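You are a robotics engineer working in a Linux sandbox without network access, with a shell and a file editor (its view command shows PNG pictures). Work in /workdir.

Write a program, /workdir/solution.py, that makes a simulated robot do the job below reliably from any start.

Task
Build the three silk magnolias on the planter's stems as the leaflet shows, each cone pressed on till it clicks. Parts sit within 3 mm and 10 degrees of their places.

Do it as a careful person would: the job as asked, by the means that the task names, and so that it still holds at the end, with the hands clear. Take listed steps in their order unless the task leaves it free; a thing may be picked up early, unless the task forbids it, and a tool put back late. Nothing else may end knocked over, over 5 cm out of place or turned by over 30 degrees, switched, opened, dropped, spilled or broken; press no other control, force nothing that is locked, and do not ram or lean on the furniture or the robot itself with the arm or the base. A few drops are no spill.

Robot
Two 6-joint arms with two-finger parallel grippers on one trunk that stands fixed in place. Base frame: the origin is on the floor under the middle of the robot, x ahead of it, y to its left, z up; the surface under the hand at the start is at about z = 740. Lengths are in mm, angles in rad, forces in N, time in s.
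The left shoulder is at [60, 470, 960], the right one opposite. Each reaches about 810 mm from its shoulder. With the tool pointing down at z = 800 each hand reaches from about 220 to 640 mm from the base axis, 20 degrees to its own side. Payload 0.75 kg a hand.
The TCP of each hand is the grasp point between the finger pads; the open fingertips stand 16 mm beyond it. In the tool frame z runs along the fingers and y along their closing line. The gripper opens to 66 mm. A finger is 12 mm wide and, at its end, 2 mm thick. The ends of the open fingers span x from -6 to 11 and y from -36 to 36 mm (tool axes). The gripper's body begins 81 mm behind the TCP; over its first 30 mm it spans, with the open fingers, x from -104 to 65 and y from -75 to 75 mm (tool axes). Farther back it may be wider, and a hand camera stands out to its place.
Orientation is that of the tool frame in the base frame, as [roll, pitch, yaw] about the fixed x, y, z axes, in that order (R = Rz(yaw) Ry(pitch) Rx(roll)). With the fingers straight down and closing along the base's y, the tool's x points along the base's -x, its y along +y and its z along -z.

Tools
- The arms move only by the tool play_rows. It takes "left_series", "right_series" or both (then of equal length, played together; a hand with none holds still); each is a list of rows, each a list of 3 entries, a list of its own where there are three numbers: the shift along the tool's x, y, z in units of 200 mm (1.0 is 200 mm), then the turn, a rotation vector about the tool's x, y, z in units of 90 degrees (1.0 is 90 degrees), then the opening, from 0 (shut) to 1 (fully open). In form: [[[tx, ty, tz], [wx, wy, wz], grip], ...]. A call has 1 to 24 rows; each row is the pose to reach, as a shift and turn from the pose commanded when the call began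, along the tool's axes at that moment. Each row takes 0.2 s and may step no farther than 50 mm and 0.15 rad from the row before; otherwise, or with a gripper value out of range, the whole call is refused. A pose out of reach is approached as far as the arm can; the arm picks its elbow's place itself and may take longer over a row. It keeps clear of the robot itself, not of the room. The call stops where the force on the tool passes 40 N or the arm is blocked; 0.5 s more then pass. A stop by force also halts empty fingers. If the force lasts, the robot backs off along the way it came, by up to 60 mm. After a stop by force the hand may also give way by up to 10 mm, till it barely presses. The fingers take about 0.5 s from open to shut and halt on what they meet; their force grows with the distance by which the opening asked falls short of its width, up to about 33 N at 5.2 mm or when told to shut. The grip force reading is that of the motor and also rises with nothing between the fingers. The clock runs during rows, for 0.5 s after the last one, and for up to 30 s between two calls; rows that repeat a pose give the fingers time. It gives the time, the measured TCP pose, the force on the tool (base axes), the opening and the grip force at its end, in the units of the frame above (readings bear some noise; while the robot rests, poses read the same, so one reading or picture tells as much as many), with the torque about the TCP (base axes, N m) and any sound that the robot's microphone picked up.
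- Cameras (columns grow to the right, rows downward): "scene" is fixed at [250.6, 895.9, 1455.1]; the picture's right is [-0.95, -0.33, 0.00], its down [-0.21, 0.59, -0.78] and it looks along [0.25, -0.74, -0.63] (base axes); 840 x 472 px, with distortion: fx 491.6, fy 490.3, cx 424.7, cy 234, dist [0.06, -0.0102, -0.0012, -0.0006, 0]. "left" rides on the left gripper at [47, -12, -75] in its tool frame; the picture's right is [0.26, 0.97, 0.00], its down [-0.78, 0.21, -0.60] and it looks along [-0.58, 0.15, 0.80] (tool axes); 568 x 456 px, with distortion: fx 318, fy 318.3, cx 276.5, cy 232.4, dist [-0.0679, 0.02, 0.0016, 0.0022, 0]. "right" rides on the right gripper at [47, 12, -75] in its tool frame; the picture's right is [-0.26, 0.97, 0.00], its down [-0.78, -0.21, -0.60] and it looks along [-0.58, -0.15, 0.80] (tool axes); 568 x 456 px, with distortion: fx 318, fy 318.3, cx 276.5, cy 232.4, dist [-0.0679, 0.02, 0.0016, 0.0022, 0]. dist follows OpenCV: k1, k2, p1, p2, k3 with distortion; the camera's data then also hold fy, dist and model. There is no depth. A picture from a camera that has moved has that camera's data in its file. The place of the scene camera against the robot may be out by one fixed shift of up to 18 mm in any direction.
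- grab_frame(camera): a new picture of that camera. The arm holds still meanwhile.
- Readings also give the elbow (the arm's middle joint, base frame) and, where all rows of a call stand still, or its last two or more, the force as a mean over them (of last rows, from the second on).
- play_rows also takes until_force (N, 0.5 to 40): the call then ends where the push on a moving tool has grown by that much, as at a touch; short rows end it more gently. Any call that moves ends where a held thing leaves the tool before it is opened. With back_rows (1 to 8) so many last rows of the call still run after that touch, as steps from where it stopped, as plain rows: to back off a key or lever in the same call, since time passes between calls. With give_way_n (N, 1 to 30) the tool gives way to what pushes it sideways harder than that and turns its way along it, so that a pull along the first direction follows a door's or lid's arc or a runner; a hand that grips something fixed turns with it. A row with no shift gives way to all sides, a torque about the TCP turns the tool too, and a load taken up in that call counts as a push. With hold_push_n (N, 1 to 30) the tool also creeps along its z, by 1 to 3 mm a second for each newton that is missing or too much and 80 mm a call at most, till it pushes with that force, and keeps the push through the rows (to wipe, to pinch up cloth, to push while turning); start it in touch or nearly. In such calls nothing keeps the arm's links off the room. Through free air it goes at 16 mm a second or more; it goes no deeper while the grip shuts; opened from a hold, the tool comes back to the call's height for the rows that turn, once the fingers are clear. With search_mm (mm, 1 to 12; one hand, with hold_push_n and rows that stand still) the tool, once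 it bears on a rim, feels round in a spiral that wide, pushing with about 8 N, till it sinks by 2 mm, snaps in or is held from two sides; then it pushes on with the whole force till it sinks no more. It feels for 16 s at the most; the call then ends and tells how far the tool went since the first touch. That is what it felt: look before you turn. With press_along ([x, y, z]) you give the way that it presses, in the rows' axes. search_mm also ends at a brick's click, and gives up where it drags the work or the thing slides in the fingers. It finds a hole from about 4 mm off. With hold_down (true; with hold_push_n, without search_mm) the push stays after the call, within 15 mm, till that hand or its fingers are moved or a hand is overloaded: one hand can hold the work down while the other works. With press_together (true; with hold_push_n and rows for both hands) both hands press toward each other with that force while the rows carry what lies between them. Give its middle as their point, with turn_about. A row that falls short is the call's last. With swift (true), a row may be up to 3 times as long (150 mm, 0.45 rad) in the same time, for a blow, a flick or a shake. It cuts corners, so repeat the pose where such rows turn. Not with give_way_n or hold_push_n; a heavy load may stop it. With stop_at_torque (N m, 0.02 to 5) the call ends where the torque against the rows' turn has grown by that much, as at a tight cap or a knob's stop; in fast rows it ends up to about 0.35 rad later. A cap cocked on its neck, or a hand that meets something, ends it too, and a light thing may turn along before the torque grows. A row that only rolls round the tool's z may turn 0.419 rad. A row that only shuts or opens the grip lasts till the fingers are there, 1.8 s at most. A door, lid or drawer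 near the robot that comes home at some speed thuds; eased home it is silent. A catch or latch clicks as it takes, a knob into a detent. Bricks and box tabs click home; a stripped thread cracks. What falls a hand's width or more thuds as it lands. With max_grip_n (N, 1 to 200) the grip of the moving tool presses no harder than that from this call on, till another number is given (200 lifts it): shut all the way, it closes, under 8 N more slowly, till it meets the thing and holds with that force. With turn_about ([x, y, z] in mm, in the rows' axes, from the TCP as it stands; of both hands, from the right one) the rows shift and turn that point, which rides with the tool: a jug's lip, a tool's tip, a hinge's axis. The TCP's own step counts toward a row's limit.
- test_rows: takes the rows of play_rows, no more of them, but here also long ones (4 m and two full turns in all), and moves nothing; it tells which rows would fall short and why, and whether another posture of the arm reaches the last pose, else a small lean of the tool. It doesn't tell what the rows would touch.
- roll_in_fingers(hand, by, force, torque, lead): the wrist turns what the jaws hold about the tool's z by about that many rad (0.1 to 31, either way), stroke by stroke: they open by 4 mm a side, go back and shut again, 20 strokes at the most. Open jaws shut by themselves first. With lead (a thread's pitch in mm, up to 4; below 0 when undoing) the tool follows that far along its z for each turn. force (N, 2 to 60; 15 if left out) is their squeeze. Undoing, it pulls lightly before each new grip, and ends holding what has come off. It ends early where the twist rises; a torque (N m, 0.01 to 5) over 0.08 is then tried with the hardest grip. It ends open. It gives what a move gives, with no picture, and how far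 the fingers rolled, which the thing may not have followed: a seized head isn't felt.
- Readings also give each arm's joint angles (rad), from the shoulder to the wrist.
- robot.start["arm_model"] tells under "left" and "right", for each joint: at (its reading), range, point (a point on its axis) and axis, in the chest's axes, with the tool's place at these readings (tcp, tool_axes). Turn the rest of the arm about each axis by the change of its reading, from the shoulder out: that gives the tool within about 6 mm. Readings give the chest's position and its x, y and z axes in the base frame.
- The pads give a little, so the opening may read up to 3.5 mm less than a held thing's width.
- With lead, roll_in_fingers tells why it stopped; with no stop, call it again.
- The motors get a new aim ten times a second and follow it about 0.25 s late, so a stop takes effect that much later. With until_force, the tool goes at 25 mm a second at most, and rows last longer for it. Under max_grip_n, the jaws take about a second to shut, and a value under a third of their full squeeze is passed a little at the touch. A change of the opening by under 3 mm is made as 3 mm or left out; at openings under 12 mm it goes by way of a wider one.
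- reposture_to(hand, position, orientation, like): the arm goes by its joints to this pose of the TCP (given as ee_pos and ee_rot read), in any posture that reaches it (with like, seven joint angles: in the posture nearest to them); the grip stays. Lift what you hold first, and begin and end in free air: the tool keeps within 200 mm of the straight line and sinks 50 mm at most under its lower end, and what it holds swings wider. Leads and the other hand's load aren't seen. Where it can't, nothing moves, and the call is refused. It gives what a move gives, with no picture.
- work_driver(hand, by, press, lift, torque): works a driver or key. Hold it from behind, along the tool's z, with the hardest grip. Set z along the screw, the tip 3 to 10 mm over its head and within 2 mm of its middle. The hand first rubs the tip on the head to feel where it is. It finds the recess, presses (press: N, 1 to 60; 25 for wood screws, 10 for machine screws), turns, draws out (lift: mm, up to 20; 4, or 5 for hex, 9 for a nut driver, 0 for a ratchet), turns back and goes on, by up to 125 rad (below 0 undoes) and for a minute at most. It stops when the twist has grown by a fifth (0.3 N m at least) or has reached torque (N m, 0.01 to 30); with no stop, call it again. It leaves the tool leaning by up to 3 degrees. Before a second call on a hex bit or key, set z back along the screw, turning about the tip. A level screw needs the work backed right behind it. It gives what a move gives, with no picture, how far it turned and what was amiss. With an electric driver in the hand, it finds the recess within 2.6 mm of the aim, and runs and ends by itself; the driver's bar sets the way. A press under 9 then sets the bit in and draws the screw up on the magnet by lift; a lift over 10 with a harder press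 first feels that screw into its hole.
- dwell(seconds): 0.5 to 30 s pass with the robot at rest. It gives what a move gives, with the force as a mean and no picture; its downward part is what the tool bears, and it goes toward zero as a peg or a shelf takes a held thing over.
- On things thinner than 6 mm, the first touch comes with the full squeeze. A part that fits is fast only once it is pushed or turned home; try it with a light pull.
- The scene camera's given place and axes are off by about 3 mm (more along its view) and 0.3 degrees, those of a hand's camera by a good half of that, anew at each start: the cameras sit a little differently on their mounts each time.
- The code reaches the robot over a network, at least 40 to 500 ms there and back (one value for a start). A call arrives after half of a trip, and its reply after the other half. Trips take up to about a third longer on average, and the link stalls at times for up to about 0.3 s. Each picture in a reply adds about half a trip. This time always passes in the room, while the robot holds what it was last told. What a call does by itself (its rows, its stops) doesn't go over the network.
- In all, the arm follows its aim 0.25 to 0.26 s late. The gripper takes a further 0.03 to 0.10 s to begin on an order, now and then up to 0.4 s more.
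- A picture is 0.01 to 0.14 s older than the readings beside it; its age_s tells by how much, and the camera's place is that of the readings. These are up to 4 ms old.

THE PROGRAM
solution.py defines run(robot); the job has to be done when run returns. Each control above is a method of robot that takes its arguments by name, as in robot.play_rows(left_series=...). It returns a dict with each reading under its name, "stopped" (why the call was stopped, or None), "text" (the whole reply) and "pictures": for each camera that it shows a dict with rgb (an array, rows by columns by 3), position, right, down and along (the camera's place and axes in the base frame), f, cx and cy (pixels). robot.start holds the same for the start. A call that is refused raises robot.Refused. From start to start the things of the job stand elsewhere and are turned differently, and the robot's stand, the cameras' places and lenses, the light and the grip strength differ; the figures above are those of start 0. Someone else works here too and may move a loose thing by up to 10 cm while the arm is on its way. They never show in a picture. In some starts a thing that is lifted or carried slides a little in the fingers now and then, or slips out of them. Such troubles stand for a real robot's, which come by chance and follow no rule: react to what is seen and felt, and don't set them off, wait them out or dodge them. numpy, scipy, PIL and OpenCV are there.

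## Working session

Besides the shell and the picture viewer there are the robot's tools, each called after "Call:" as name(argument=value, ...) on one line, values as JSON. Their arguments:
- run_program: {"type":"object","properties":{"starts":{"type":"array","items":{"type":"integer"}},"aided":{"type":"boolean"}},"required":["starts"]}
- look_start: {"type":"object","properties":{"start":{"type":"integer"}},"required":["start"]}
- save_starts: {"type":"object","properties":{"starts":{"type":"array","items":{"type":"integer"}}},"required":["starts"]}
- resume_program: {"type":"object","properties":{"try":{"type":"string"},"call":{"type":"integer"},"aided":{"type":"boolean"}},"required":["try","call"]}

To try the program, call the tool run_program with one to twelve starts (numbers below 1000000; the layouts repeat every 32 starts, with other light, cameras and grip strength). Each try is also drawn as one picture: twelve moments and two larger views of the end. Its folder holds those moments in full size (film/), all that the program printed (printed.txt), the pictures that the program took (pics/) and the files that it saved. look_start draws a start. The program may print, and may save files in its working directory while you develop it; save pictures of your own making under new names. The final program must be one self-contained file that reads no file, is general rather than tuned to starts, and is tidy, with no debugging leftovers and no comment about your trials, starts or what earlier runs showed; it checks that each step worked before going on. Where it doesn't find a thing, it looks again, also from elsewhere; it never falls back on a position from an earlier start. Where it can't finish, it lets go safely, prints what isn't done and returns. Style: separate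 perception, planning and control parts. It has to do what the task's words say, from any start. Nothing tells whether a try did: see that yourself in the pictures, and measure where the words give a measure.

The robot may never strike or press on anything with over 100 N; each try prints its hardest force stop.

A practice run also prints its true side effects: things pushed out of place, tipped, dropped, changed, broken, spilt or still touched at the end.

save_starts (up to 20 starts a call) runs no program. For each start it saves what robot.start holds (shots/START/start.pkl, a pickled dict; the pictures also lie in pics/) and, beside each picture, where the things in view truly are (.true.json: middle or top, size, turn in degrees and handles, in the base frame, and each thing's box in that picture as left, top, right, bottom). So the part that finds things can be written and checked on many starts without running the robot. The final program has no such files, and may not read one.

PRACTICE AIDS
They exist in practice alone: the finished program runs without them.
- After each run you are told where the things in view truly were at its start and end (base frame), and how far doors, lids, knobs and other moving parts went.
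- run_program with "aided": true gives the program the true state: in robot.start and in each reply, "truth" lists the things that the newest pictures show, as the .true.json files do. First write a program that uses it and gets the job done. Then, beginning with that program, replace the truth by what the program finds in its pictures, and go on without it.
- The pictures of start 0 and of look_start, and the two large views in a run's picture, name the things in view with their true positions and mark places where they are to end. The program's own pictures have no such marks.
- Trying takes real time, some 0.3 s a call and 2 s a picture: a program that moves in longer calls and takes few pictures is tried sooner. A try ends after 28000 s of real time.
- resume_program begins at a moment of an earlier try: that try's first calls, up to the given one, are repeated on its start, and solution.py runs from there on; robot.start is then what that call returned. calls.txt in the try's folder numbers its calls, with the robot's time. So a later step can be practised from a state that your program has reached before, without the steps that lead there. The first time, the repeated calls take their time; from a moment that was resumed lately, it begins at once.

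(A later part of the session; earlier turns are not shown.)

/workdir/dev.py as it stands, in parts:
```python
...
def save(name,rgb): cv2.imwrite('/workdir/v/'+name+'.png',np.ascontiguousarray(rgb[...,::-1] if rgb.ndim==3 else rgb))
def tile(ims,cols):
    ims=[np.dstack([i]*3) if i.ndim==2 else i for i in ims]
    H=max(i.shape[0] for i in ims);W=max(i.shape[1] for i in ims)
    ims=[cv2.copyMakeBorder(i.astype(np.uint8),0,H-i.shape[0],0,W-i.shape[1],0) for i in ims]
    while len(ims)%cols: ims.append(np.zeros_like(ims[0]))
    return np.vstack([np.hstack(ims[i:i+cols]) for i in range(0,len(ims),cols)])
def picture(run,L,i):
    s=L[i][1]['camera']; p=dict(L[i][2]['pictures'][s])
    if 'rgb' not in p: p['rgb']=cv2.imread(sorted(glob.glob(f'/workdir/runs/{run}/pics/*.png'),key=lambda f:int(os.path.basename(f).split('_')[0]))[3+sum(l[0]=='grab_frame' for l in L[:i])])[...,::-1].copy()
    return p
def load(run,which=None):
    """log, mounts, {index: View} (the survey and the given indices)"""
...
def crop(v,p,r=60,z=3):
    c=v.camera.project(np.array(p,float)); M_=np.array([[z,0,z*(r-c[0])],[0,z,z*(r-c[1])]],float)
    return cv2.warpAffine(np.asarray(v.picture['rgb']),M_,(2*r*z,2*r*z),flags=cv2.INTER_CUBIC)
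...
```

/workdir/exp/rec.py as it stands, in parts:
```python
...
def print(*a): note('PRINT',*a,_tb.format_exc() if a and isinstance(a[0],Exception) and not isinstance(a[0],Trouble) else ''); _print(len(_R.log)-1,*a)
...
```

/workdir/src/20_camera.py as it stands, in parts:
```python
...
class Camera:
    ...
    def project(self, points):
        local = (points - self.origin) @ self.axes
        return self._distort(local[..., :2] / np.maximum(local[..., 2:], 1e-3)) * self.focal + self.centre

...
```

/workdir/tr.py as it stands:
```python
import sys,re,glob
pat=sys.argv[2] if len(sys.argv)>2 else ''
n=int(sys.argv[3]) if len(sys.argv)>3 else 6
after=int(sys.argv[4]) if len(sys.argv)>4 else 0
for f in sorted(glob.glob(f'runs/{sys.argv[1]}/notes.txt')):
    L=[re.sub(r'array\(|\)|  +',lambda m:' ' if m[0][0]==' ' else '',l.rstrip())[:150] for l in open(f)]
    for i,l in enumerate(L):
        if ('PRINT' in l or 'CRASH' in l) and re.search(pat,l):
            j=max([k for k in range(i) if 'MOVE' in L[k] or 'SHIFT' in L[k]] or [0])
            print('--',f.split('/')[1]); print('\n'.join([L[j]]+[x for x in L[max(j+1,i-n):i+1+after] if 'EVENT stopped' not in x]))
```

```bash
cd /workdir; cat src/62_hand.py; cat src/70_job.py
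```

```text
# =============================================================================
# Control: what a hand does with the parts
# =============================================================================

class PinLost(Trouble):
    """A pin isn't where it was measured."""


class Surprise(Trouble):
    """Things are otherwise than a move was planned for, which is no fault of that move."""


class NotOnPin(Trouble):
    """A part that was let go of at a pin doesn't show on it."""


class Hand:
    """The steps of the work, for one arm; each checks its outcome and raises Trouble if that is amiss."""

    PIN_GAP = 3.0                   # between a held part and the pin while they are lined up
    TURN_TOLERANCE = deg(4)
    PRESSES = range(8, 29, 4)       # N, on a cone

    def __init__(self, arm, scene, chains):
        self.arm, self.scene, self.chains = arm, scene, chains
        self.move = None
        self.hold = None            # how the part sits in the fingers
        self.first_hold = None      # how it sat as they shut
        self.clear_height = 0.0     # to which the tool must rise straight up before it goes elsewhere
        self.spots_tried = []       # blocks where laying down the held part has failed
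        self.pin_errors = {}        # by stem: how far this arm has found the pin from where it was expected

    @property
    def held(self):
        return self.hold.part_at(*self.arm.pose)

    @property
    def planner(self):
        return Planner(self.scene, self.chains())

    def tip(self, stem):
        return self.scene.planter.tip(stem) + self.pin_errors.get(stem, 0.0)

    def carry_out(self, move):
        self.move = move
        if move.stem is not None and move.part.kind is CONE:
            self.sight_pin(move)
        self.take(move)
        if move.stem is None:
            self.lay(move)
        elif move.part.kind is CONE:
            self.press_on(move)
        else:
            self.thread(move)

    # ---- moving about

    def roomy_opening(self, q, narrowest):
        """As wide an opening of the fingers as there is room for in a posture."""
        room, chain = Room(self.scene), self.arm.mount.chain
        return max([narrowest, *(width for width in (50.0, 38.0) if room.clearance(chain, q[None], width)[0] > 4)])

    def approach(self, position, axes, narrowest):
        """Brings the empty hand to a pose."""
        goal = self.arm.posture(position, axes)
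        self.arm.travel(Room(self.scene), goal, self.roomy_opening(goal, narrowest))

    def withdraw(self):
        """Lifts the hand straight out from among the things."""
        position, axes = self.arm.pose
        if position[2] < self.clear_height - 5:
            try:
                self.arm.slide(np.r_[position[:2], self.clear_height], axes)
            except OutOfReach:
                self.arm.sink(position[2] - self.clear_height)
        self.clear_height = 0.0

    def close_on(self, position, axes, opening):
        """Lowers the hand from where it hovers to a pose, and shuts the fingers."""
        arm = self.arm
        self.clear_height = arm.pose[0][2]
        for rise, step in ((14.0, 12.0), (0.0, 5.0)):
            arm.slide(position + UP * rise, axes, step, opening, free=rise > 0)
            if arm.pose[0][2] > position[2] + rise + 4 and arm.bearing_force > 10:
                raise Trouble("the hand has met something on its way down")
        arm.trim(PAD, position + axes @ PAD, 1.2, 1.2, 3)
        if arm.pose[0][2] > position[2] + 1.2:      # a fingertip rests on something
            arm.relax()
        arm.grip(0.0)

    def park(self):
        self.withdraw()
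        goal = lookout(self.arm.side, *REST)
        if abs(self.arm.q - goal).max() > 0.15:
            self.arm.travel(Room(self.scene), goal, FULL_OPENING)

    # ---- on the table

    def take(self, move):
        arm, part = self.arm, move.part
        opening = opening_for(part.kind, move.crosswise)
        position, axes = grasp_pose(part, move.azimuth, move.tilt)
        self.approach(position + UP * HOVER, axes, opening)
        self.confirm(move)
        self.close_on(*grasp_pose(part, move.azimuth, move.tilt), opening)
        if not self.grips():
            arm.grip(opening)
            raise Trouble(f"the fingers missed the {part}")
        self.scene.loose.remove(part)
        self.hold = self.first_hold = Hold.of(part, *arm.pose).centred(not move.crosswise)
        self.withdraw()
        sidestep = find_sidestep(arm.mount.chain, Room(self.scene), arm.q, arm.width, self.hold.balls())
        if sidestep.any():
            arm.slide(arm.pose[0] + sidestep, arm.pose[1])
        self.inspect()

    def confirm(self, move):
        """Measures a part afresh from just over it, and checks that the move still suits it."""
        part, view = move.part, self.arm.look()
        found = refind(view, part)
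        if found is None:
            self.scene.forget(part)
            raise Trouble(f"the {part} isn't where it was")
        shift, twist, known = found.middle - part.middle, wrap(found.yaw - part.yaw), len(self.scene.loose)
        part.origin, part.axes = found.origin, found.axes
        self.scene.forget_gone(view, but=part)
        if (np.linalg.norm(shift) > 5 or abs(twist) > deg(15) or len(self.scene.loose) < known
                or not self.planner.can_take(move)):
            raise Surprise(f"the {part} or its neighbours lie otherwise than planned")

    def grips(self):
        """Whether the fingers are as far apart as the part is wide."""
        kind = self.move.part.kind
        return kind.width - 4.5 < self.arm.width < (kind.hub if self.move.crosswise else kind.width) + 2.5

    def inspect(self):
        """Measures how the part sits in the fingers."""
        part = self.hold.part
        if not self.grips():
            raise Trouble(f"the {part} has slipped")
        if part.kind is not CONE:
            view = self.arm.look()
            hold = fit_hold(view, self.hold)
            if hold is None:
                raise Trouble(f"the {part} doesn't sit well in the fingers")
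            twist, match = find_turn([view], hold.part_at(*view.hand)) if part.kind.lobes else (0.0, 0.0)
            self.hold = replace(hold, axes=hold.axes @ rot_z(twist * (match > 0.3)))
        elif self.move.stem is not None:
            self.hold = fit_cone_hold(self.arm.look(), self.first_hold)
            swing = np.linalg.norm(log_rot(self.hold.axes @ self.first_hold.axes.T))
            slide = np.linalg.norm(self.hold.middle - self.first_hold.middle)
            if (swing > deg(12) or slide > 2.4 or self.arm.width < CONE.width - 2.5) and part.relays < 5:
                raise Surprise("the cone has shifted in the fingers")

    def carry(self, origin, axes):
        """Brings the held part through the air to a pose."""
        goal = self.arm.posture(*self.hold.hand_pose(origin, axes))
        self.arm.travel(Room(self.scene), goal, load=self.hold.balls())

    def lay(self, move):
        """Lays the held part on the table; the hand goes as planned and no lower, however the part sits in it."""
        arm, part = self.arm, self.hold.part
        position, tool = grasp_pose(move.goal, settled(part.kind, move.azimuth), move.tilt)
        axes = tool @ self.hold.axes
        origin = move.goal.middle - axes[:, 2] * part.kind.hub / 2
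        origin += UP * max(position[2] - self.hold.hand_pose(origin, axes)[0][2], 0)
        self.carry(origin + UP * HOVER, axes)
        self.clear_height = arm.pose[0][2]
        arm.slide(*self.hold.hand_pose(origin + UP * 10, axes), free=True)
        try:
            self.lower(origin, axes, 2)
        except Stopped:
            if self.held.origin[2] > origin[2] + 10:
                raise
        laid = Part.lying(part.kind, part.pink, self.held.middle, self.held.yaw)
        self.scene.loose.append(replace(laid, relays=part.relays + 1, mishaps=part.mishaps))
        self.release()
        self.withdraw()

    def lower(self, origin, axes, tries=3):
        """Lowers the held part till it rests at its place; returns how far above that it stays."""
        for beyond in (1.0, 2.0, 2.0)[:tries]:
            self.arm.slide(*self.hold.hand_pose(origin - UP * beyond, axes), step=5, insist=True)
            if self.held.origin[2] < origin[2] + 1:
                break
        return self.held.origin[2] - origin[2]

    def release(self):
        """Opens the fingers; wider round a leaf pair, whose flange could wedge between their tips."""
        kind, self.hold = self.hold.part.kind, None
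        self.arm.relax()
        self.arm.grip(30.0 if kind is LEAF else opening_for(kind, self.move.crosswise))

    def free(self):
        """Frees the hand after a step that went wrong: whatever it still holds is laid on the table."""
        if self.hold and self.arm.width < self.hold.part.kind.width - 6:
            self.scene.ground.doubt(self.held.middle, 150, 10.0)
            self.release()
        self.withdraw()
        if self.hold:
            move = self.planner.set_down(self.move, self.spots_tried)
            if move is None:
                self.spots_tried = []
                raise Trouble(f"there is no place to lay the {self.hold.part}")
            self.spots_tried.append((*move.goal.middle[:2], 0, 0, 0, 5, 0))
            self.lay(move)
        self.spots_tried = []

    # ---- on the stems

    def sight_pin(self, move):
        """Measures a pin with the empty hand, from where the cone will be held over it."""
        hold = Hold.of(move.part, *grasp_pose(move.part, move.azimuth, move.tilt))
        self.approach(*hold.hand_pose(self.tip(move.stem) + UP * PIN_HOVER, move.goal.axes), 38.0)
        tip = find_pin_over_stamens(self.arm.look(), self.tip(move.stem))
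        if tip is None:
            raise PinLost("a pin doesn't show in its stamen ring")
        self.pin_errors[move.stem] = tip - self.scene.planter.tip(move.stem)

    def line_up(self, point, target, axes):
        """Brings a point (in tool axes) onto a target, while the held part has the given axes."""
        tool = axes @ self.hold.axes.T
        if np.linalg.norm(target - tool @ point - self.arm.pose[0]) > 4:
            self.arm.slide(target - tool @ point, tool, step=5)
        self.arm.trim(point, target, 0.8, 1.5, 5)

    def aim(self, stem, axes):
        """Measures a pin through the held part's hole, seeking round for it; tells whether it was seen."""
        hold = self.hold
        sight = hold.middle - self.arm.mount.place
        beyond = hold.middle - sight / (sight @ hold.axes[:, 2]) * (hold.part.kind.hub / 2 + self.PIN_GAP)
        offsets, sightings = [np.zeros(3), *circle(6) * 3.5], 0
        while offsets and sightings < 3:
            self.line_up(beyond, self.tip(stem) + offsets.pop(0), axes)
            view = self.arm.look()
            centre = view.camera.at_height(view.camera.project(self.held.middle), self.tip(stem)[2])
            seen = find_pin_through_hole(view, centre)
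            if seen is not None:
                self.pin_errors[stem] = seen - self.scene.planter.tip(stem)
                offsets, sightings = [np.zeros(3)] * int(np.linalg.norm(seen - centre) > 1.2), sightings + 1
        return sightings > 0

    def hover(self, stem, axes):
        """Brings the held part over a pin, turned so that the hand has room to lower it; returns its axes."""
        for attempt in range(4):
            turned = self.planner.turn_on_stem(self.move, self.hold, axes)
            if turned is None:
                break
            if attempt and np.allclose(turned, axes):
                return axes
            axes = turned
            self.carry(self.tip(stem) + UP * PIN_HOVER, axes)
            self.clear_height = self.arm.pose[0][2]
            self.inspect()
        raise Trouble(f"the {self.hold.part} sits too far askew in the fingers")

    def enter(self, stem, axes):
        """Sets the held part's hole over the pin's tip, feeling round a little if it won't go on."""
        for offset in (*np.zeros((2, 3)), *circle(5) * 1.5):
            if self.hold.part.kind is not CONE and not self.aim(stem, axes) and not self.scene.planter.confirmed:
                raise PinLost("a pin doesn't show through the hole")
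            self.line_up(self.hold.origin, self.tip(stem) + offset + UP * self.PIN_GAP, axes)
            if self.sink_on(self.tip(stem)[2]) and (self.hold.part.kind is not CONE or self.caps(stem)):
                return
            self.arm.slide(*self.hold.hand_pose(self.tip(stem) + UP * 7, axes), step=5)
            self.inspect()
            if self.planner.turn_on_stem(self.move, self.hold, axes) is None:
                raise Trouble(f"the {self.hold.part} sits too far askew in the fingers")
        raise PinLost(f"the {self.hold.part} won't go onto the pin")

    def sink_on(self, height):
        """Bears lightly on a pin's tip at this height; tells whether the held part goes over it."""
        self.arm.sink(self.held.origin[2] - height + 1, 6.0)
        for needed in (-np.inf, 2.0, 3.0):
            if not needed < height - self.held.origin[2] < 4.5:
                break
            self.arm.sink(0.0, 4.0)
        return height - self.held.origin[2] >= 4.5

    def caps(self, stem):
        """Whether the held cone is over the pin, rather than pushed back or aside in the fingers."""
        self.inspect()
        miss = self.held.origin - self.tip(stem)
        return np.linalg.norm(miss[:2]) < 3.2 and miss[2] < -3.0

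    def thread(self, move):
        stem, axes = move.stem, self.hover(move.stem, move.goal.axes)
        try:
            self.enter(stem, axes)
            if self.lower(np.r_[self.tip(stem)[:2], move.goal.origin[2]], axes) > 4.5:
                raise Trouble(f"the {move.part} sticks on the pin")
        except Trouble:
            if self.grips():    # else it has left the fingers, and may have slid down the pin
                raise
        self.leave(replace(move.goal, origin=np.r_[self.tip(stem)[:2], move.goal.origin[2]], axes=axes))

    def leave(self, goal):
        """Lets go of a part on its pin, and turns leaves or petals back if they spin as it does."""
        self.scene.planter.add_layer(self.move.stem)
        for tries_left in range(8, -1, -1):
            if self.hold:
                self.release()
            self.withdraw()
            error = self.check(goal)
            if abs(error) < self.TURN_TOLERANCE:
                return
            if tries_left:
                with suppress(Trouble):     # whatever comes of it, the part is looked at again
                    self.turn_back(replace(goal, axes=rot_z(goal.yaw + error)), error)
        print(f"The {goal} stays turned by {np.degrees(error):.0f} degrees.")

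    def check(self, goal):
        """Looks at a part that the hand has left on a pin, and tells how far it is turned from its place."""
        views = []
        self.arm.anchor()
        for rise in (0.0, 12.0, 12.0):
            if rise:
                self.arm.sink(-rise)
                self.arm.grip(self.roomy_opening(self.arm.q, self.arm.opening))
            views.append(self.arm.look())
            error = find_turn_on_pin(views, goal)
            if error is not None:
                return error
        raise NotOnPin(f"the {goal} doesn't show on its pin")

    def turn_back(self, placed, error):
        """Takes a part on its pin, and turns it back by as much of `error` as the arm has room for."""
        arm, move = self.arm, self.move
        azimuth, tilt, twist = self.planner.turning_grasp(move, -error, bearing(arm.pose[1][:, 0]))
        position, axes = grasp_pose(placed, azimuth - placed.yaw, tilt)
        opening = opening_for(placed.kind)
        self.approach(position + UP * (self.tip(move.stem)[2] + PIN_HOVER - placed.origin[2]), axes, opening)
        self.close_on(position, axes, opening)
        self.hold, axes = Hold.of(placed, *arm.pose), rot_z(placed.yaw + twist)
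        arm.slide(*self.hold.hand_pose(placed.origin + UP * 3, axes), step=4)
        self.lower(placed.origin, axes)

    def press_on(self, move):
        """Sets the cone on the pin and presses ever harder till it clicks."""
        arm = self.arm
        self.enter(move.stem, self.hover(move.stem, move.goal.axes))
        arm.heard = ""
        with suppress(Stopped):
            for force in self.PRESSES:
                arm.push(-UP * force)
                if "snap" in arm.heard or np.linalg.norm((self.held.origin - self.tip(move.stem))[:2]) > 5:
                    break
            arm.push(np.zeros(3))
        if "snap" not in arm.heard:
            raise Trouble("the cone didn't click")
        self.scene.planter.add_layer(move.stem)
        self.release()
        self.withdraw()

    # ---- the planter

    def shift(self, shift):
        """Lifts an end of the planter just off the table by its pin, draws it along and sets it down."""
        arm, position = self.arm, shift.grip_point - shift.axes @ PAD
        self.approach(position + UP * Shift.HOVER, shift.axes, Shift.OPENING)
        self.close_on(position, shift.axes, Shift.OPENING)
        position, axes = arm.pose
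        start = position + axes @ PAD

        def moved():
            return arm.pose[0] + arm.pose[1] @ PAD - start

        try:
            if not 3 < arm.width < 8:
                raise PinLost("the fingers missed the planter's pin")
            arm.push(UP * 3.5)
            arm.slide(position + UP * 6, axes, step=3)
            for force in (5.5, 7.5, 9.5, 11.5):
                if moved()[2] < 4:
                    arm.push(UP * force)
            aim = arm.q + shift.stroke
            arm.follow(np.linspace(arm.q, aim, int(np.linalg.norm(shift.way) / 2.5))[1:])
            aim, axes = arm.mount.chain.forward(aim)
            for _ in range(3 if arm.q[2] > Shift.STRETCHED else 0):
                short = shift.way + UP * 6 - moved()
                if np.linalg.norm(short) > 7:
                    aim = aim + short / max(np.linalg.norm(short) / 12, 1)
                    arm.slide(aim, axes, step=3)
            arm.slide(arm.pose[0] - UP * moved()[2], arm.pose[1], step=3)
            arm.push(np.zeros(3))
        finally:
            self.scene.planter.pose = replace(shift, way=moved() * [1, 1, 0]).poses[-1]
            arm.relax()
            arm.grip(Shift.OPENING)
        self.withdraw()


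# =============================================================================
# Control: the job
# =============================================================================

FAULTS = (Trouble, ValueError, cv2.error)     # the last two come of pictures that defy the fits


class Job:
    MOST_TROUBLES = 25
    MOST_STEPS = 80
    MOST_RETHINKS = 2       # how often everything is looked at afresh when no step is found
    MOST_SHIFTS = 7

    def __init__(self, robot):
        self.scene = Scene()
        self.arms = {}
        self.arms.update({side: Arm(robot, side, self.arms) for side in SIDES})
        self.hands = {side: Hand(arm, self.scene, self.chains) for side, arm in self.arms.items()}
        self.lookouts = None
        self.planter_in_doubt = False
        self.sought = Counter()     # the parts that were still missing after the last search
        self.surveys = self.shifts = 0

    def chains(self):
        return {side: arm.mount.chain for side, arm in self.arms.items()}

    def use(self, side):
        """The hand that is to work; the other one is parked."""
        for other in SIDES:
            if other != side:
                self.hands[other].park()
        return self.hands[side]

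    # ---- looking

    def survey(self):
        """Looks over the table with each hand, calibrates the arms, and finds the planter and the parts.

        Each time it is tried again, it looks from other places."""
        views, change = {}, np.multiply((-15, 6, 10, 8, 0), (0, 1, -0.5, 2)[self.surveys % 4])
        self.surveys += 1
        for side, arm in self.arms.items():
            arm.anchor()
            arm.glide([lookout(side, *REST)], 1.5, FULL_OPENING)
        for side, arm in self.arms.items():
            views[side] = []
            arm.anchor()
            for values in SURVEY:
                arm.glide([lookout(side, *(values + change))], 1.2)
                views[side].append(arm.look())
            arm.glide([lookout(side, 400, 25, 1080, -120, -25), lookout(side, *REST)], 1.5)
            balance_colours(arm.mount, views[side])
        sightings = Sightings(views["left"] + views["right"])
        if len(sightings.holes) < 20 or calibrate([arm.mount for arm in self.arms.values()], sightings) > 1.0:
            raise Trouble("the pictures don't agree on where the parts lie")
        self.lookouts = Lookouts({side: views[side][0] for side in SIDES})
        self.scene.planter = find_planter(sightings.views)
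        if self.scene.planter is None:
            raise Trouble("the planter is not to be seen")
        self.scene.home = self.scene.planter.pose.copy()
        for view in sightings.views:
            self.scene.ground.add_view(view, self.scene.planter)
        self.scene.note_parts(sightings.parts())
        self.seek_parts(sightings)

    def look_at(self, points, weights, eyes):
        """Takes the picture that shows most of the points, from none of the places in `eyes`."""
        side, posture, seen, eye = self.lookouts.best(self.scene, points, weights, eyes)
        eyes.append(eye)
        self.use(side).withdraw()
        self.arms[side].travel(Room(self.scene), posture, FULL_OPENING)
        view = self.arms[side].look()
        self.scene.ground.add_view(view, self.scene.planter)
        self.scene.forget_gone(view)
        return view, seen

    def seek_parts(self, sightings, pictures=10):
        """Looks where the table has been seen least, till no part is missing."""
        ground, eyes = self.scene.ground, []
        for _ in range(pictures):
            for place in sightings.unconfirmed(self.scene.loose):
                ground.doubt(place, 20, 40.0)
            if not self.scene.missing():
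                break
            points, weights = ground.wanted_points()
            sightings.add(self.look_at(points, weights, eyes)[0])
            self.scene.note_parts(sightings.parts())
        self.sought = self.scene.missing()

    def measure_planter(self):
        """Measures the planter afresh, with all that lies round it."""
        scene, eyes, sightings = self.scene, [], Sightings()
        points = level_grid((-180, -75), (181, 76), 30.0, Planter.SOIL[2]).reshape(-1, 3)
        points, weights = scene.planter.foot + points @ scene.planter.axes.T, np.ones(len(points))
        for count in range(10):
            view, seen = self.look_at(points, weights, eyes)
            weights[seen] *= 0.5
            sightings.add(view)
            planter = find_planter(sightings.views, scene.planter) if count >= 3 else None
            if planter:
                scene.planter = replace(planter, confirmed=True)
                scene.note_parts(sightings.parts())
                for hand in self.hands.values():
                    hand.pin_errors.clear()
                self.planter_in_doubt = False
                return
        raise Trouble("the planter is not to be seen")

    def trace(self, move):
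        """Seeks a part that doesn't show on its pin; unless it lies on the table, it is on the pin after all."""
        planter = self.scene.planter
        missing = self.scene.missing()[move.part.sort]
        planter.add_layer(move.stem, -1)
        self.scene.ground.doubt(planter.tip(move.stem), 170, 10.0)
        try:
            self.seek_parts(Sightings(), 6)
        finally:
            if self.scene.missing()[move.part.sort] > missing:
                planter.add_layer(move.stem)

    # ---- working

    def next_step(self):
        """Brings what is known of the scene up to date, and plans the next step in it; None if there is none."""
        for hand in self.hands.values():
            hand.free()
        if self.scene.planter is None:
            self.survey()
        elif self.planter_in_doubt:
            self.measure_planter()
        self.sought &= self.scene.missing()
        if self.scene.missing() - self.sought:
            self.seek_parts(Sightings())
        return Strategy(self.scene, self.chains()).next_step(self.shifts < self.MOST_SHIFTS)

    def perform(self, step):
        hand = self.use(step.side)
        if isinstance(step, Shift):
            self.shifts += 1
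            self.planter_in_doubt = True
            hand.shift(step)
            return
        try:
            hand.carry_out(step)
        except NotOnPin as doubt:
            print(doubt)
            self.trace(step)
        except Trouble as trouble:
            self.planter_in_doubt |= isinstance(trouble, PinLost)
            if not isinstance(trouble, Surprise):
                step.part.mishaps.append(step)
            raise

    def work(self):
        troubles = rethinks = 0
        for _ in range(self.MOST_STEPS):
            try:
                step = self.next_step()
                if step is not None:
                    self.perform(step)
                elif self.scene.planter.complete or rethinks == self.MOST_RETHINKS:
                    return
                else:
                    rethinks += 1
                    self.planter_in_doubt, self.sought = True, Counter()
            except FAULTS as trouble:
                print(trouble)
                troubles += 1
                if troubles > self.MOST_TROUBLES:
                    return

    def finish(self):
        """Lets go, takes the hands away and tells what is left undone."""
        for hand in self.hands.values():
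            for attempt in range(5):
                try:
                    if hand.hold and attempt == 3:
                        hand.release()
                    hand.free()
                    hand.park()
                    break
                except FAULTS as trouble:
                    print(trouble)
        if self.scene.planter is None:
            print("Not done: none of the flowers is built.")
            return
        for stem in STEMS:
            wanted = self.scene.planter.wanted(stem)
            if wanted:
                print(f"Not done: stem {stem + 2} still lacks:", ", ".join(map(str, wanted)))


def run(robot):
    job = Job(robot)
    try:
        job.work()
    finally:
        job.finish()
```

```bash
cd /workdir; export OMP_NUM_THREADS=1 OPENBLAS_NUM_THREADS=1; grep -c "" runs/02[2-4]*/printed.txt | head -50; grep -H "left the tool\|slipped\|shifted" runs/*/printed.txt | cut -c1-150 | tail -50; python3 cones.py '02[2-4]*' | tail -100
```

```text
runs/022_start32/printed.txt:2
runs/022_start39/printed.txt:3
runs/022_start42/printed.txt:0
runs/022_start43/printed.txt:3
runs/022_start45/printed.txt:1
runs/022_start46/printed.txt:1
runs/022_start58/printed.txt:2
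runs/022_start60/printed.txt:4
runs/023_start64/printed.txt:1
runs/023_start65/printed.txt:0
runs/023_start66/printed.txt:0
runs/023_start67/printed.txt:6
runs/023_start68/printed.txt:2
runs/023_start69/printed.txt:0
runs/023_start70/printed.txt:3
runs/023_start71/printed.txt:1
runs/024_start64/printed.txt:0
runs/024_start68/printed.txt:0
runs/024_start70/printed.txt:2
runs/024_start72/printed.txt:0
runs/024_start73/printed.txt:1
runs/024_start74/printed.txt:0
runs/024_start75/printed.txt:0
runs/024_start76/printed.txt:1
runs/024_start77/printed.txt:3
runs/024_start78/printed.txt:0
runs/024_start79/printed.txt:2
runs/024_start80/printed.txt:2
runs/015_start25/printed.txt:747 the right arm was stopped: stopped in row 18 (right hand): the held thing left the tool; the commanded pose is now th
runs/017_start2/printed.txt:251 the right arm was stopped: stopped in row 4 (right hand): the held thing left the tool; the commanded pose is now the 
runs/018_start13/printed.txt:85 the left arm was stopped: stopped in row 5 (left hand): the held thing left the tool; the commanded pose is now the me
runs/019_start30/printed.txt:127 the left arm was stopped: stopped in row 9 (left hand): the held thing left the tool; the commanded pose is now the m
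runs/021_start2/printed.txt:353 the left arm was stopped: stopped in row 5 (left hand): the held thing left the tool; the commanded pose is now the me
runs/021_start26/printed.txt:196 the left arm was stopped: stopped in row 11 (left hand): the held thing left the tool; the commanded pose is now the 
runs/022_start32/printed.txt:483 the left arm was stopped: stopped in row 24 (left hand): the held thing left the tool; the commanded pose is now the 
runs/024_start77/printed.txt:578 the cone has shifted in the fingers
runs/024_start77/printed.txt:579 the left arm was stopped: stopped in row 9 (left hand): the held thing left the tool; the commanded pose is now the m
runs/024_start79/printed.txt:467 the cone has shifted in the fingers
023_start67  556 t-40. s 0 first -6.8 pre -6.4   6.7 w13.1 last  -7.9 sinks 15 push       FAIL the cone won t go onto the pin
024_start79  457 t-40. s 0 first  -4. pre  -4.   3.2 w13.7 last   3.2 sinks 0 push       FAIL the cone has shifted in the fi
023_start65  512 t-40. s 0 first -3.3 pre -3.2   3.5 w13.5 last   7.7 sinks 1 push  -8.0 OK
024_start77  564 t-40. s 0 first -0.4 pre -3.2   8.9 w11.8 last   8.9 sinks 0 push       FAIL the cone has shifted in the fi
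022_start60  566 t-40. s 0 first -3.1 pre  -3.   4.3 w13.2 last  -5.4 sinks 2 push -28.0 FAIL the cone didn t click
023_start70  638 t-40. s 0 first -2.9 pre -2.6   1.8 w13.8 last   6.2 sinks 2 push -16.0 OK
022_start60  462 t-40. s-1 first -2.7 pre -2.5  -0.3 w13.2 last  -7.8 sinks 3 push -28.0 FAIL the cone didn t click
022_start46  555 t-45. s-1 first  -3. pre -2.3  -1.6 w13.5 last  -2.0 sinks 1 push  -8.0 OK
023_start67  654 t-40. s 0 first -1.1 pre -1.1   3.3 w13.9 last   3.3 sinks 0 push       FAIL the cone sits too far askew in
022_start32  471 t-40. s 1 first -0.2 pre -0.2  -1.0 w13.5 last  -1.0 sinks 0 push       FAIL the left arm was stopped: stop
others OK 80 sinks [71, 9, 0, 0, 0, 0, 0, 0]
```

```bash
cd /workdir; cat dev.py; ls runs/024_start77 runs/024_start77/film; ls runs/024_start77/pics | tail -30
```

```text
import os,glob,pickle,json,sys,time
exec(''.join(open(f).read() for f in sorted(glob.glob('/workdir/src/*.py'))))
np.set_printoptions(precision=2,suppress=True,linewidth=200)
def start(s): return pickle.load(open(f'/workdir/shots/{s%32}/start.pkl','rb'))
def truth(s):
    T={}
    for c in ('scene','left','right'):
        for t in json.load(open(f'/workdir/shots/{s%32}/pics/000_{c}.true.json'))['things']: T[(t['name'],tuple(t['centre']))]=t
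    return list(T.values())
def save(name,rgb): cv2.imwrite('/workdir/v/'+name+'.png',np.ascontiguousarray(rgb[...,::-1] if rgb.ndim==3 else rgb))
def tile(ims,cols):
    ims=[np.dstack([i]*3) if i.ndim==2 else i for i in ims]
    H=max(i.shape[0] for i in ims);W=max(i.shape[1] for i in ims)
    ims=[cv2.copyMakeBorder(i.astype(np.uint8),0,H-i.shape[0],0,W-i.shape[1],0) for i in ims]
    while len(ims)%cols: ims.append(np.zeros_like(ims[0]))
    return np.vstack([np.hstack(ims[i:i+cols]) for i in range(0,len(ims),cols)])
def picture(run,L,i):
    s=L[i][1]['camera']; p=dict(L[i][2]['pictures'][s])
    if 'rgb' not in p: p['rgb']=cv2.imread(sorted(glob.glob(f'/workdir/runs/{run}/pics/*.png'),key=lambda f:int(os.path.basename(f).split('_')[0]))[3+sum(l[0]=='grab_frame' for l in L[:i])])[...,::-1].copy()
    return p
def load(run,which=None):
    """log, mounts, {index: View} (the survey and the given indices)"""
    L=pickle.load(open(glob.glob(f'/workdir/runs/{run}/log.pkl')[0],'rb')); M={s:Mount(s,L[0][2]) for s in SIDES}; V={}; n_=0
    for i,(n,k,d) in enumerate(L):
        if n in('play_rows','start','reposture_to','dwell') and 'refused' not in d: last=d
        if n=='grab_frame' and k['camera']!='scene':
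            s=k['camera']; M[s].compare(d['pictures'][s],*read_pose(last,s)); n_+=1
            if n_<=18 or which is None or i in which:
                v=V[i]=View(picture(run,L,i),M[s],last[s+'_grip_width']); v.last=last; v.index=i; v.truth=d.get('truth')
    for s in SIDES: balance_colours(M[s],[v for v in V.values() if v.mount.side==s][:9])
    if os.path.exists(f'/workdir/runs/{run}/state.pkl'):
        S=pickle.load(open(f'/workdir/runs/{run}/state.pkl','rb'))[0]
        if S:
            for s in SIDES: M[s].errors=S[min(S)]['errors'][s]
    for v in V.values(): v.locate()
    return L,M,V
def state(run): return pickle.load(open(f'/workdir/runs/{run}/state.pkl','rb'))
KINDS={k.name:k for k in LAYERS}
def crop(v,p,r=60,z=3):
    c=v.camera.project(np.array(p,float)); M_=np.array([[z,0,z*(r-c[0])],[0,z,z*(r-c[1])]],float)
    return cv2.warpAffine(np.asarray(v.picture['rgb']),M_,(2*r*z,2*r*z),flags=cv2.INTER_CUBIC)
def show_logs(x): return np.clip(np.exp(np.nan_to_num(x))-6,0,255).astype(np.uint8)
import os
def align(G,s):
    """rigid 2D transform truth->map"""
    T=[t for t in truth(s) if 'ring' in t['name'] or 'leaf ' in t['name']]
    P=np.array([np.mean([h.place[:2] for h in g],0) for g in G if len(g)>2]); TP=np.array([min(T,key=lambda t:np.linalg.norm(p-t['centre'][:2]))['centre'][:2] for p in P])
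    ok=np.linalg.norm(P-TP,axis=1)<20; P,TP=P[ok],TP[ok]
    a,b=TP-TP.mean(0),P-P.mean(0); ang=np.arctan2((a[:,0]*b[:,1]-a[:,1]*b[:,0]).sum(),(a*b).sum()); R=rot_z(ang)[:2,:2]
    f=lambda p:(np.array(p)[...,:2]-TP.mean(0))@R.T+P.mean(0)
    return f,ang,(f(TP)-P).std()
runs/024_start77:
calls.txt
film
film.png
log.pkl
notes.txt
pics
printed.txt
solution.py
state.pkl

runs/024_start77/film:
00_0s.png
01_38s.png
02_95s.png
03_147s.png
04_210s.png
05_291s.png
06_400s.png
07_550s.png
08_762s.png
09_895s.png
10_1052s.png
11_1196s.png
692_right.json
692_right.png
696_left.json
696_left.png
698_left.json
698_left.png
701_left.json
701_left.png
704_left.json
704_left.png
706_left.json
706_left.png
708_left.json
708_left.png
710_left.json
710_left.png
712_left.json
712_left.png
714_left.json
714_left.png
716_left.json
716_left.png
719_left.json
719_left.png
722_right.json
722_right.png
725_left.json
725_left.png
727_left.json
727_left.png
```

```bash
cd /workdir; export OMP_NUM_THREADS=1 OPENBLAS_NUM_THREADS=1; cat > t77.py <<'E'
from dev import *
L,M,V=load('024_start77')
ks=[k for k in V if k>=566]
print(ks)
ims=[np.asarray(V[k].picture['rgb']) for k in (566,569,575,578)]
p=np.array([506.6,130,945.])
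more=[]
for k in ks:
    if k>578:
        c=V[k].camera.project(p)
        if 20<c[0]<548 and 20<c[1]<436:
            more.append(crop(V[k],p,47,6)[:456,:568]); print(k,c,V[k].camera.position if hasattr(V[k].camera,'position') else '')
save('a',tile([cv2.resize(i,None,fx=.7,fy=.7) for i in ims+more[:8]],4))
E
python3 t77.py
```

```text
[566, 569, 575, 578, 585, 587, 589, 591, 593, 595, 597, 600, 602, 604, 606, 608, 611, 614, 616, 618, 620, 622, 624, 626, 628, 632, 635, 638, 641, 643, 646, 649, 651, 653, 655, 657, 659, 661, 663, 666, 669, 671]
587 [234.19 322.92] 
591 [303.36 373.93] 
606 [249.21 276.13] 
624 [149.6  368.66] 
641 [248.02 275.36] 
661 [293.6  386.42] 
```

View /workdir/v/a.png

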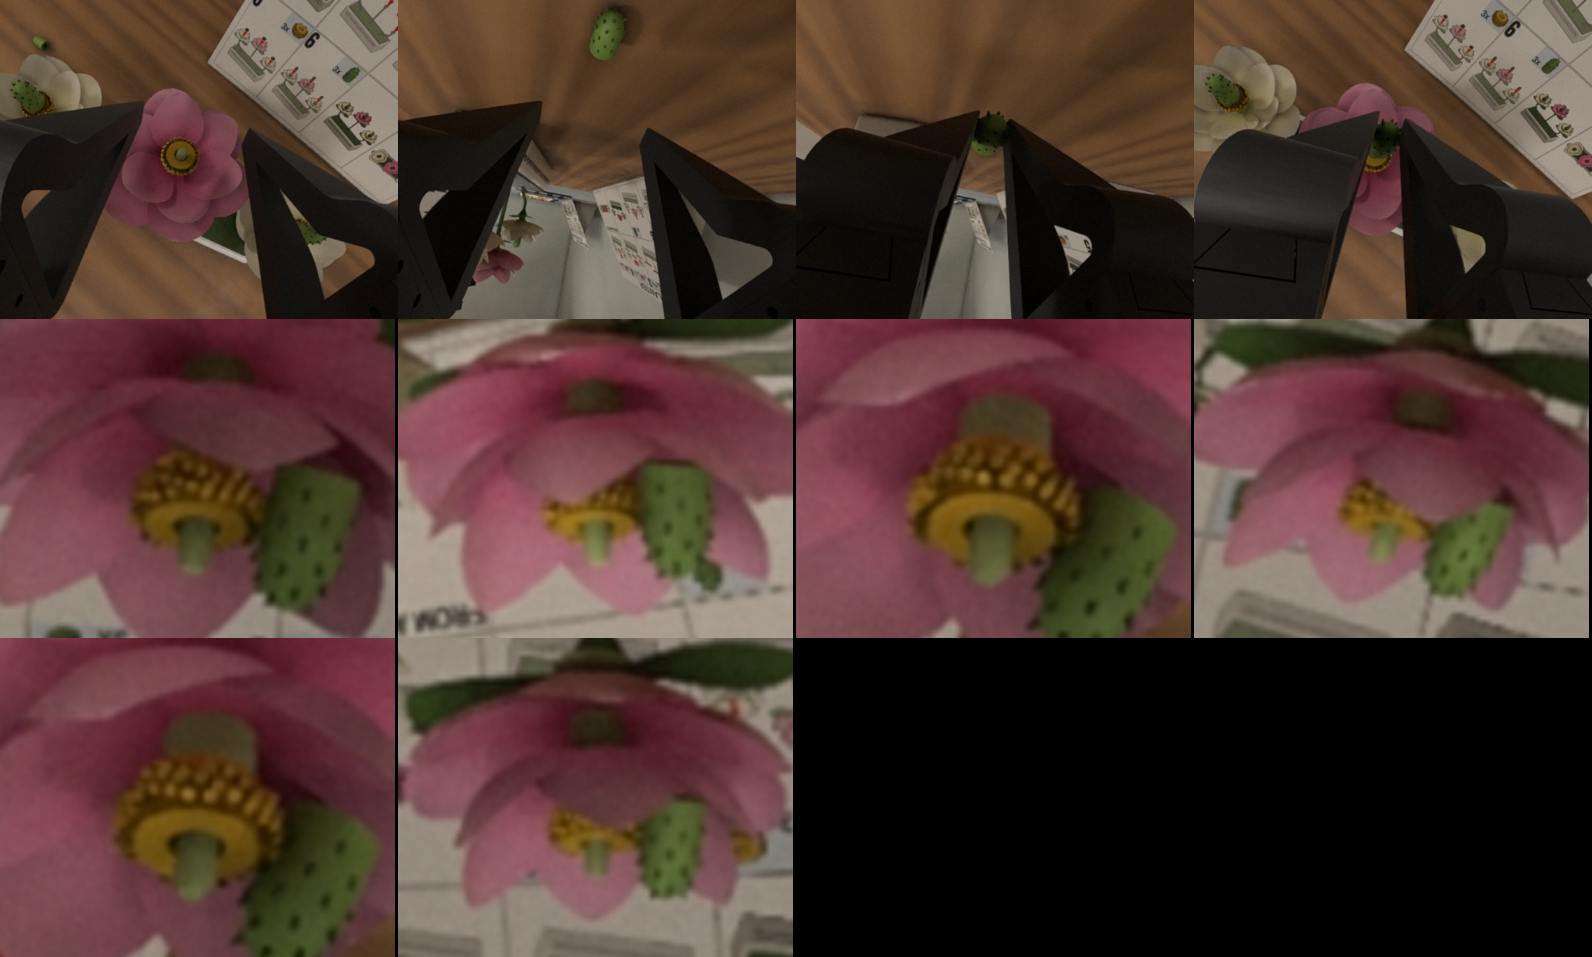

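```bash
cd /workdir; export OMP_NUM_THREADS=1 OPENBLAS_NUM_THREADS=1; ls runs | wc -l; ls runs | cut -c1-3 | uniq -c | tr '\n' ' '; for r in 015_start25 017_start2 018_start13 019_start30 021_start2 021_start26 022_start32; do python3 tr.py $r "left the tool" 4 3 | cut -c1-170; grep "Not done" runs/$r/printed.txt; done
```

```text
93
      1 003       1 004       1 005       1 006       1 007       1 008       1 009       1 010       6 011       4 012       4 013       3 014       4 015       4 016       8 017       4 018       8 019       4 020       8 021       8 022       8 023      12 024 -- 015_start25
736 1095 MOVE stamen ring [ 353. -201.] right [180. 25.] -> -1 0.5
738 1098 refind ([-0.2, 0.1], '0' TRUE d[3. 0. 0.] yaw112 tilt0
746 1107 hold ([ 0.2, 0.3, -0.4], '0.7' w 21.1 TRUE d[ 2. 0. -0.] yaw112 tilt0
747 1112 PRINT the right arm was stopped: stopped in row 18 (right hand: the held thing left the tool; the commanded pose is now the measured one
751 1122 look right [ 544. -172. 1090.] missing [('stamen ring', False, 1]
753 1127 look right [ 510. -257. 1070.] missing [('stamen ring', False, 1]
753 1127 MOVE stamen ring [ 539. -114.] right [70. 40.] -> -1 6.1
1191 Not done: stem 2 still lacks: cone
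-- 017_start2
225 575 MOVE leaf pair [ 471. -310.] right [200. 25.] -> -1 0.6
245 607 entered [ 0.1 -0. -5.8] pinerr [ 0.13 -0.33 0. ]
248 613 lower [0.7 0.5 1.6]
250 614 turn 0 [] TRUE d[-3. -2. -2.] yaw-1 tilt0
251 617 PRINT the right arm was stopped: stopped in row 4 (right hand: the held thing left the tool; the commanded pose is now the measured one
252 619 MOVE leaf pair [ 649. -251.] right [140. 25.] -> 1 1.0
255 625 refind ([ 0.4, -0.2], '0' TRUE d[-2. -2. 0.] yaw-1 tilt0
258 631 grip 12.7 [ 649.4 -251.8 752.8]
-- 018_start13
74 178 MOVE stamen ring [421. 211.] left [170. -10.] -> [350. 155.] 5.3
76 184 refind ([-0.2, 0.1], '0' TRUE d[ 4. -1. 0.] yaw-57 tilt0
82 193 grip 22.9 [419.4 210.6 748.1]
84 195 hold ([ 0.1, 0.2, -4.6], '-1.6' w 22.9 TRUE d[ 7. -1. -5.] yaw-58 tilt1
85 198 PRINT the left arm was stopped: stopped in row 5 (left hand: the held thing left the tool; the commanded pose is now the measured one
89 205 look left [ 362. 184. 1078.] missing [('stamen ring', False, 1]
91 211 look left [ 252. 101. 1078.] missing [('stamen ring', False, 1]
93 216 look left [ 156. 46. 1076.] missing [('stamen ring', False, 1]
108 Not done: stem 1 still lacks: leaf pair, wide petal ring, narrow petal ring, stamen ring, cone
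108 Not done: stem 3 still lacks: leaf pair, wide petal ring, narrow petal ring, stamen ring, cone
108 Not done: stem 2 still lacks: leaf pair, pink wide petal ring, pink narrow petal ring, stamen ring, cone
-- 019_start30
91 169 MOVE leaf pair [444. -13.] left [15. 25.] -> 1 0.6
116 215 turn -24 [] TRUE d[-6. -5. 75.] yaw-4 tilt1
123 224 grip 21.2 [532.3 134.8 864.3]
125 229 lower [-0.4 0.7 -1.8]
127 233 PRINT the left arm was stopped: stopped in row 9 (left hand: the held thing left the tool; the commanded pose is now the measured one
129 241 EVENT None thud
129 241 PRINT the left arm was stopped: out of reach
131 248 MOVE leaf pair [ 610. -234.] right [85. 25.] -> -1 1.4
-- 021_start2
344 739 MOVE pink wide petal ring [622. 380.] left [140. 35.] -> 0 1.6
346 743 refind ([-0.6, -0.2], '-1' TRUE d[-1. -2. 5.] yaw0 tilt0
350 750 grip 12.0 [621.1 380.7 752.9]
352 752 hold ([-0.2, 0.5, 0.5], '0.6' w 11.9 TRUE d[-1. -1. 6.] yaw-1 tilt1
353 755 PRINT the left arm was stopped: stopped in row 5 (left hand: the held thing left the tool; the commanded pose is now the measured one
358 763 look left [ 628. 426. 1084.] missing [('wide petal ring', True, 1]
360 768 look left [ 553. 420. 1082.] missing [('wide petal ring', True, 1]
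360 768 MOVE pink wide petal ring [639. 383.] left [40. 35.] -> 0 1.7
-- 021_start26
183 466 SHIFT left 1 [ 39.17 -15.15 0. ] [544.85 130.36 1.73] [566.21 113.74 1.58] stroke [ 0.01 0.12 -0.2 -0.04 0.07 0.06]
191 486 push 7.5 [524.4 252. 902. ] [-0.5, -0.1, -14.4]
192 487 push 9.5 [525. 251.6 902.8] [6.0, -5.5, -13.6]
193 489 push 11.5 [526.3 251.1 904. ] [3.8, -2.0, -16.5]
196 494 PRINT the left arm was stopped: stopped in row 11 (left hand: the held thing left the tool; the commanded pose is now the measured one
201 505 look left [ 572. 173. 1086.] missing []
205 515 look right [ 462. -65. 1086.] missing []
208 524 look left [ 543. 335. 1143.] missing []
-- 022_start32
471 883 MOVE cone [369. 166.] left [ 0. -40.] -> 1 2.8
477 901 refind ([-0.4, -0.1], '1' TRUE d[ 1. -1. -1.] yaw-86 tilt92
480 906 grip 13.5 [369.6 166.5 750.2]
482 908 hold ([-0.2, 0.1, -0.1], '-1.0' w 13.5 TRUE d[ 2. -2. -0.] yaw-85 tilt92
483 915 PRINT the left arm was stopped: stopped in row 24 (left hand: the held thing left the tool; the commanded pose is now the measured one
488 923 look left [ 401. 242. 1134.] missing [('cone', False, 1]
490 928 look left [ 339. 176. 1074.] missing [('cone', False, 1]
491 933 MOVE cone [ 393. -184.] right [180. 0.] -> [350. -55.] 7.0
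```

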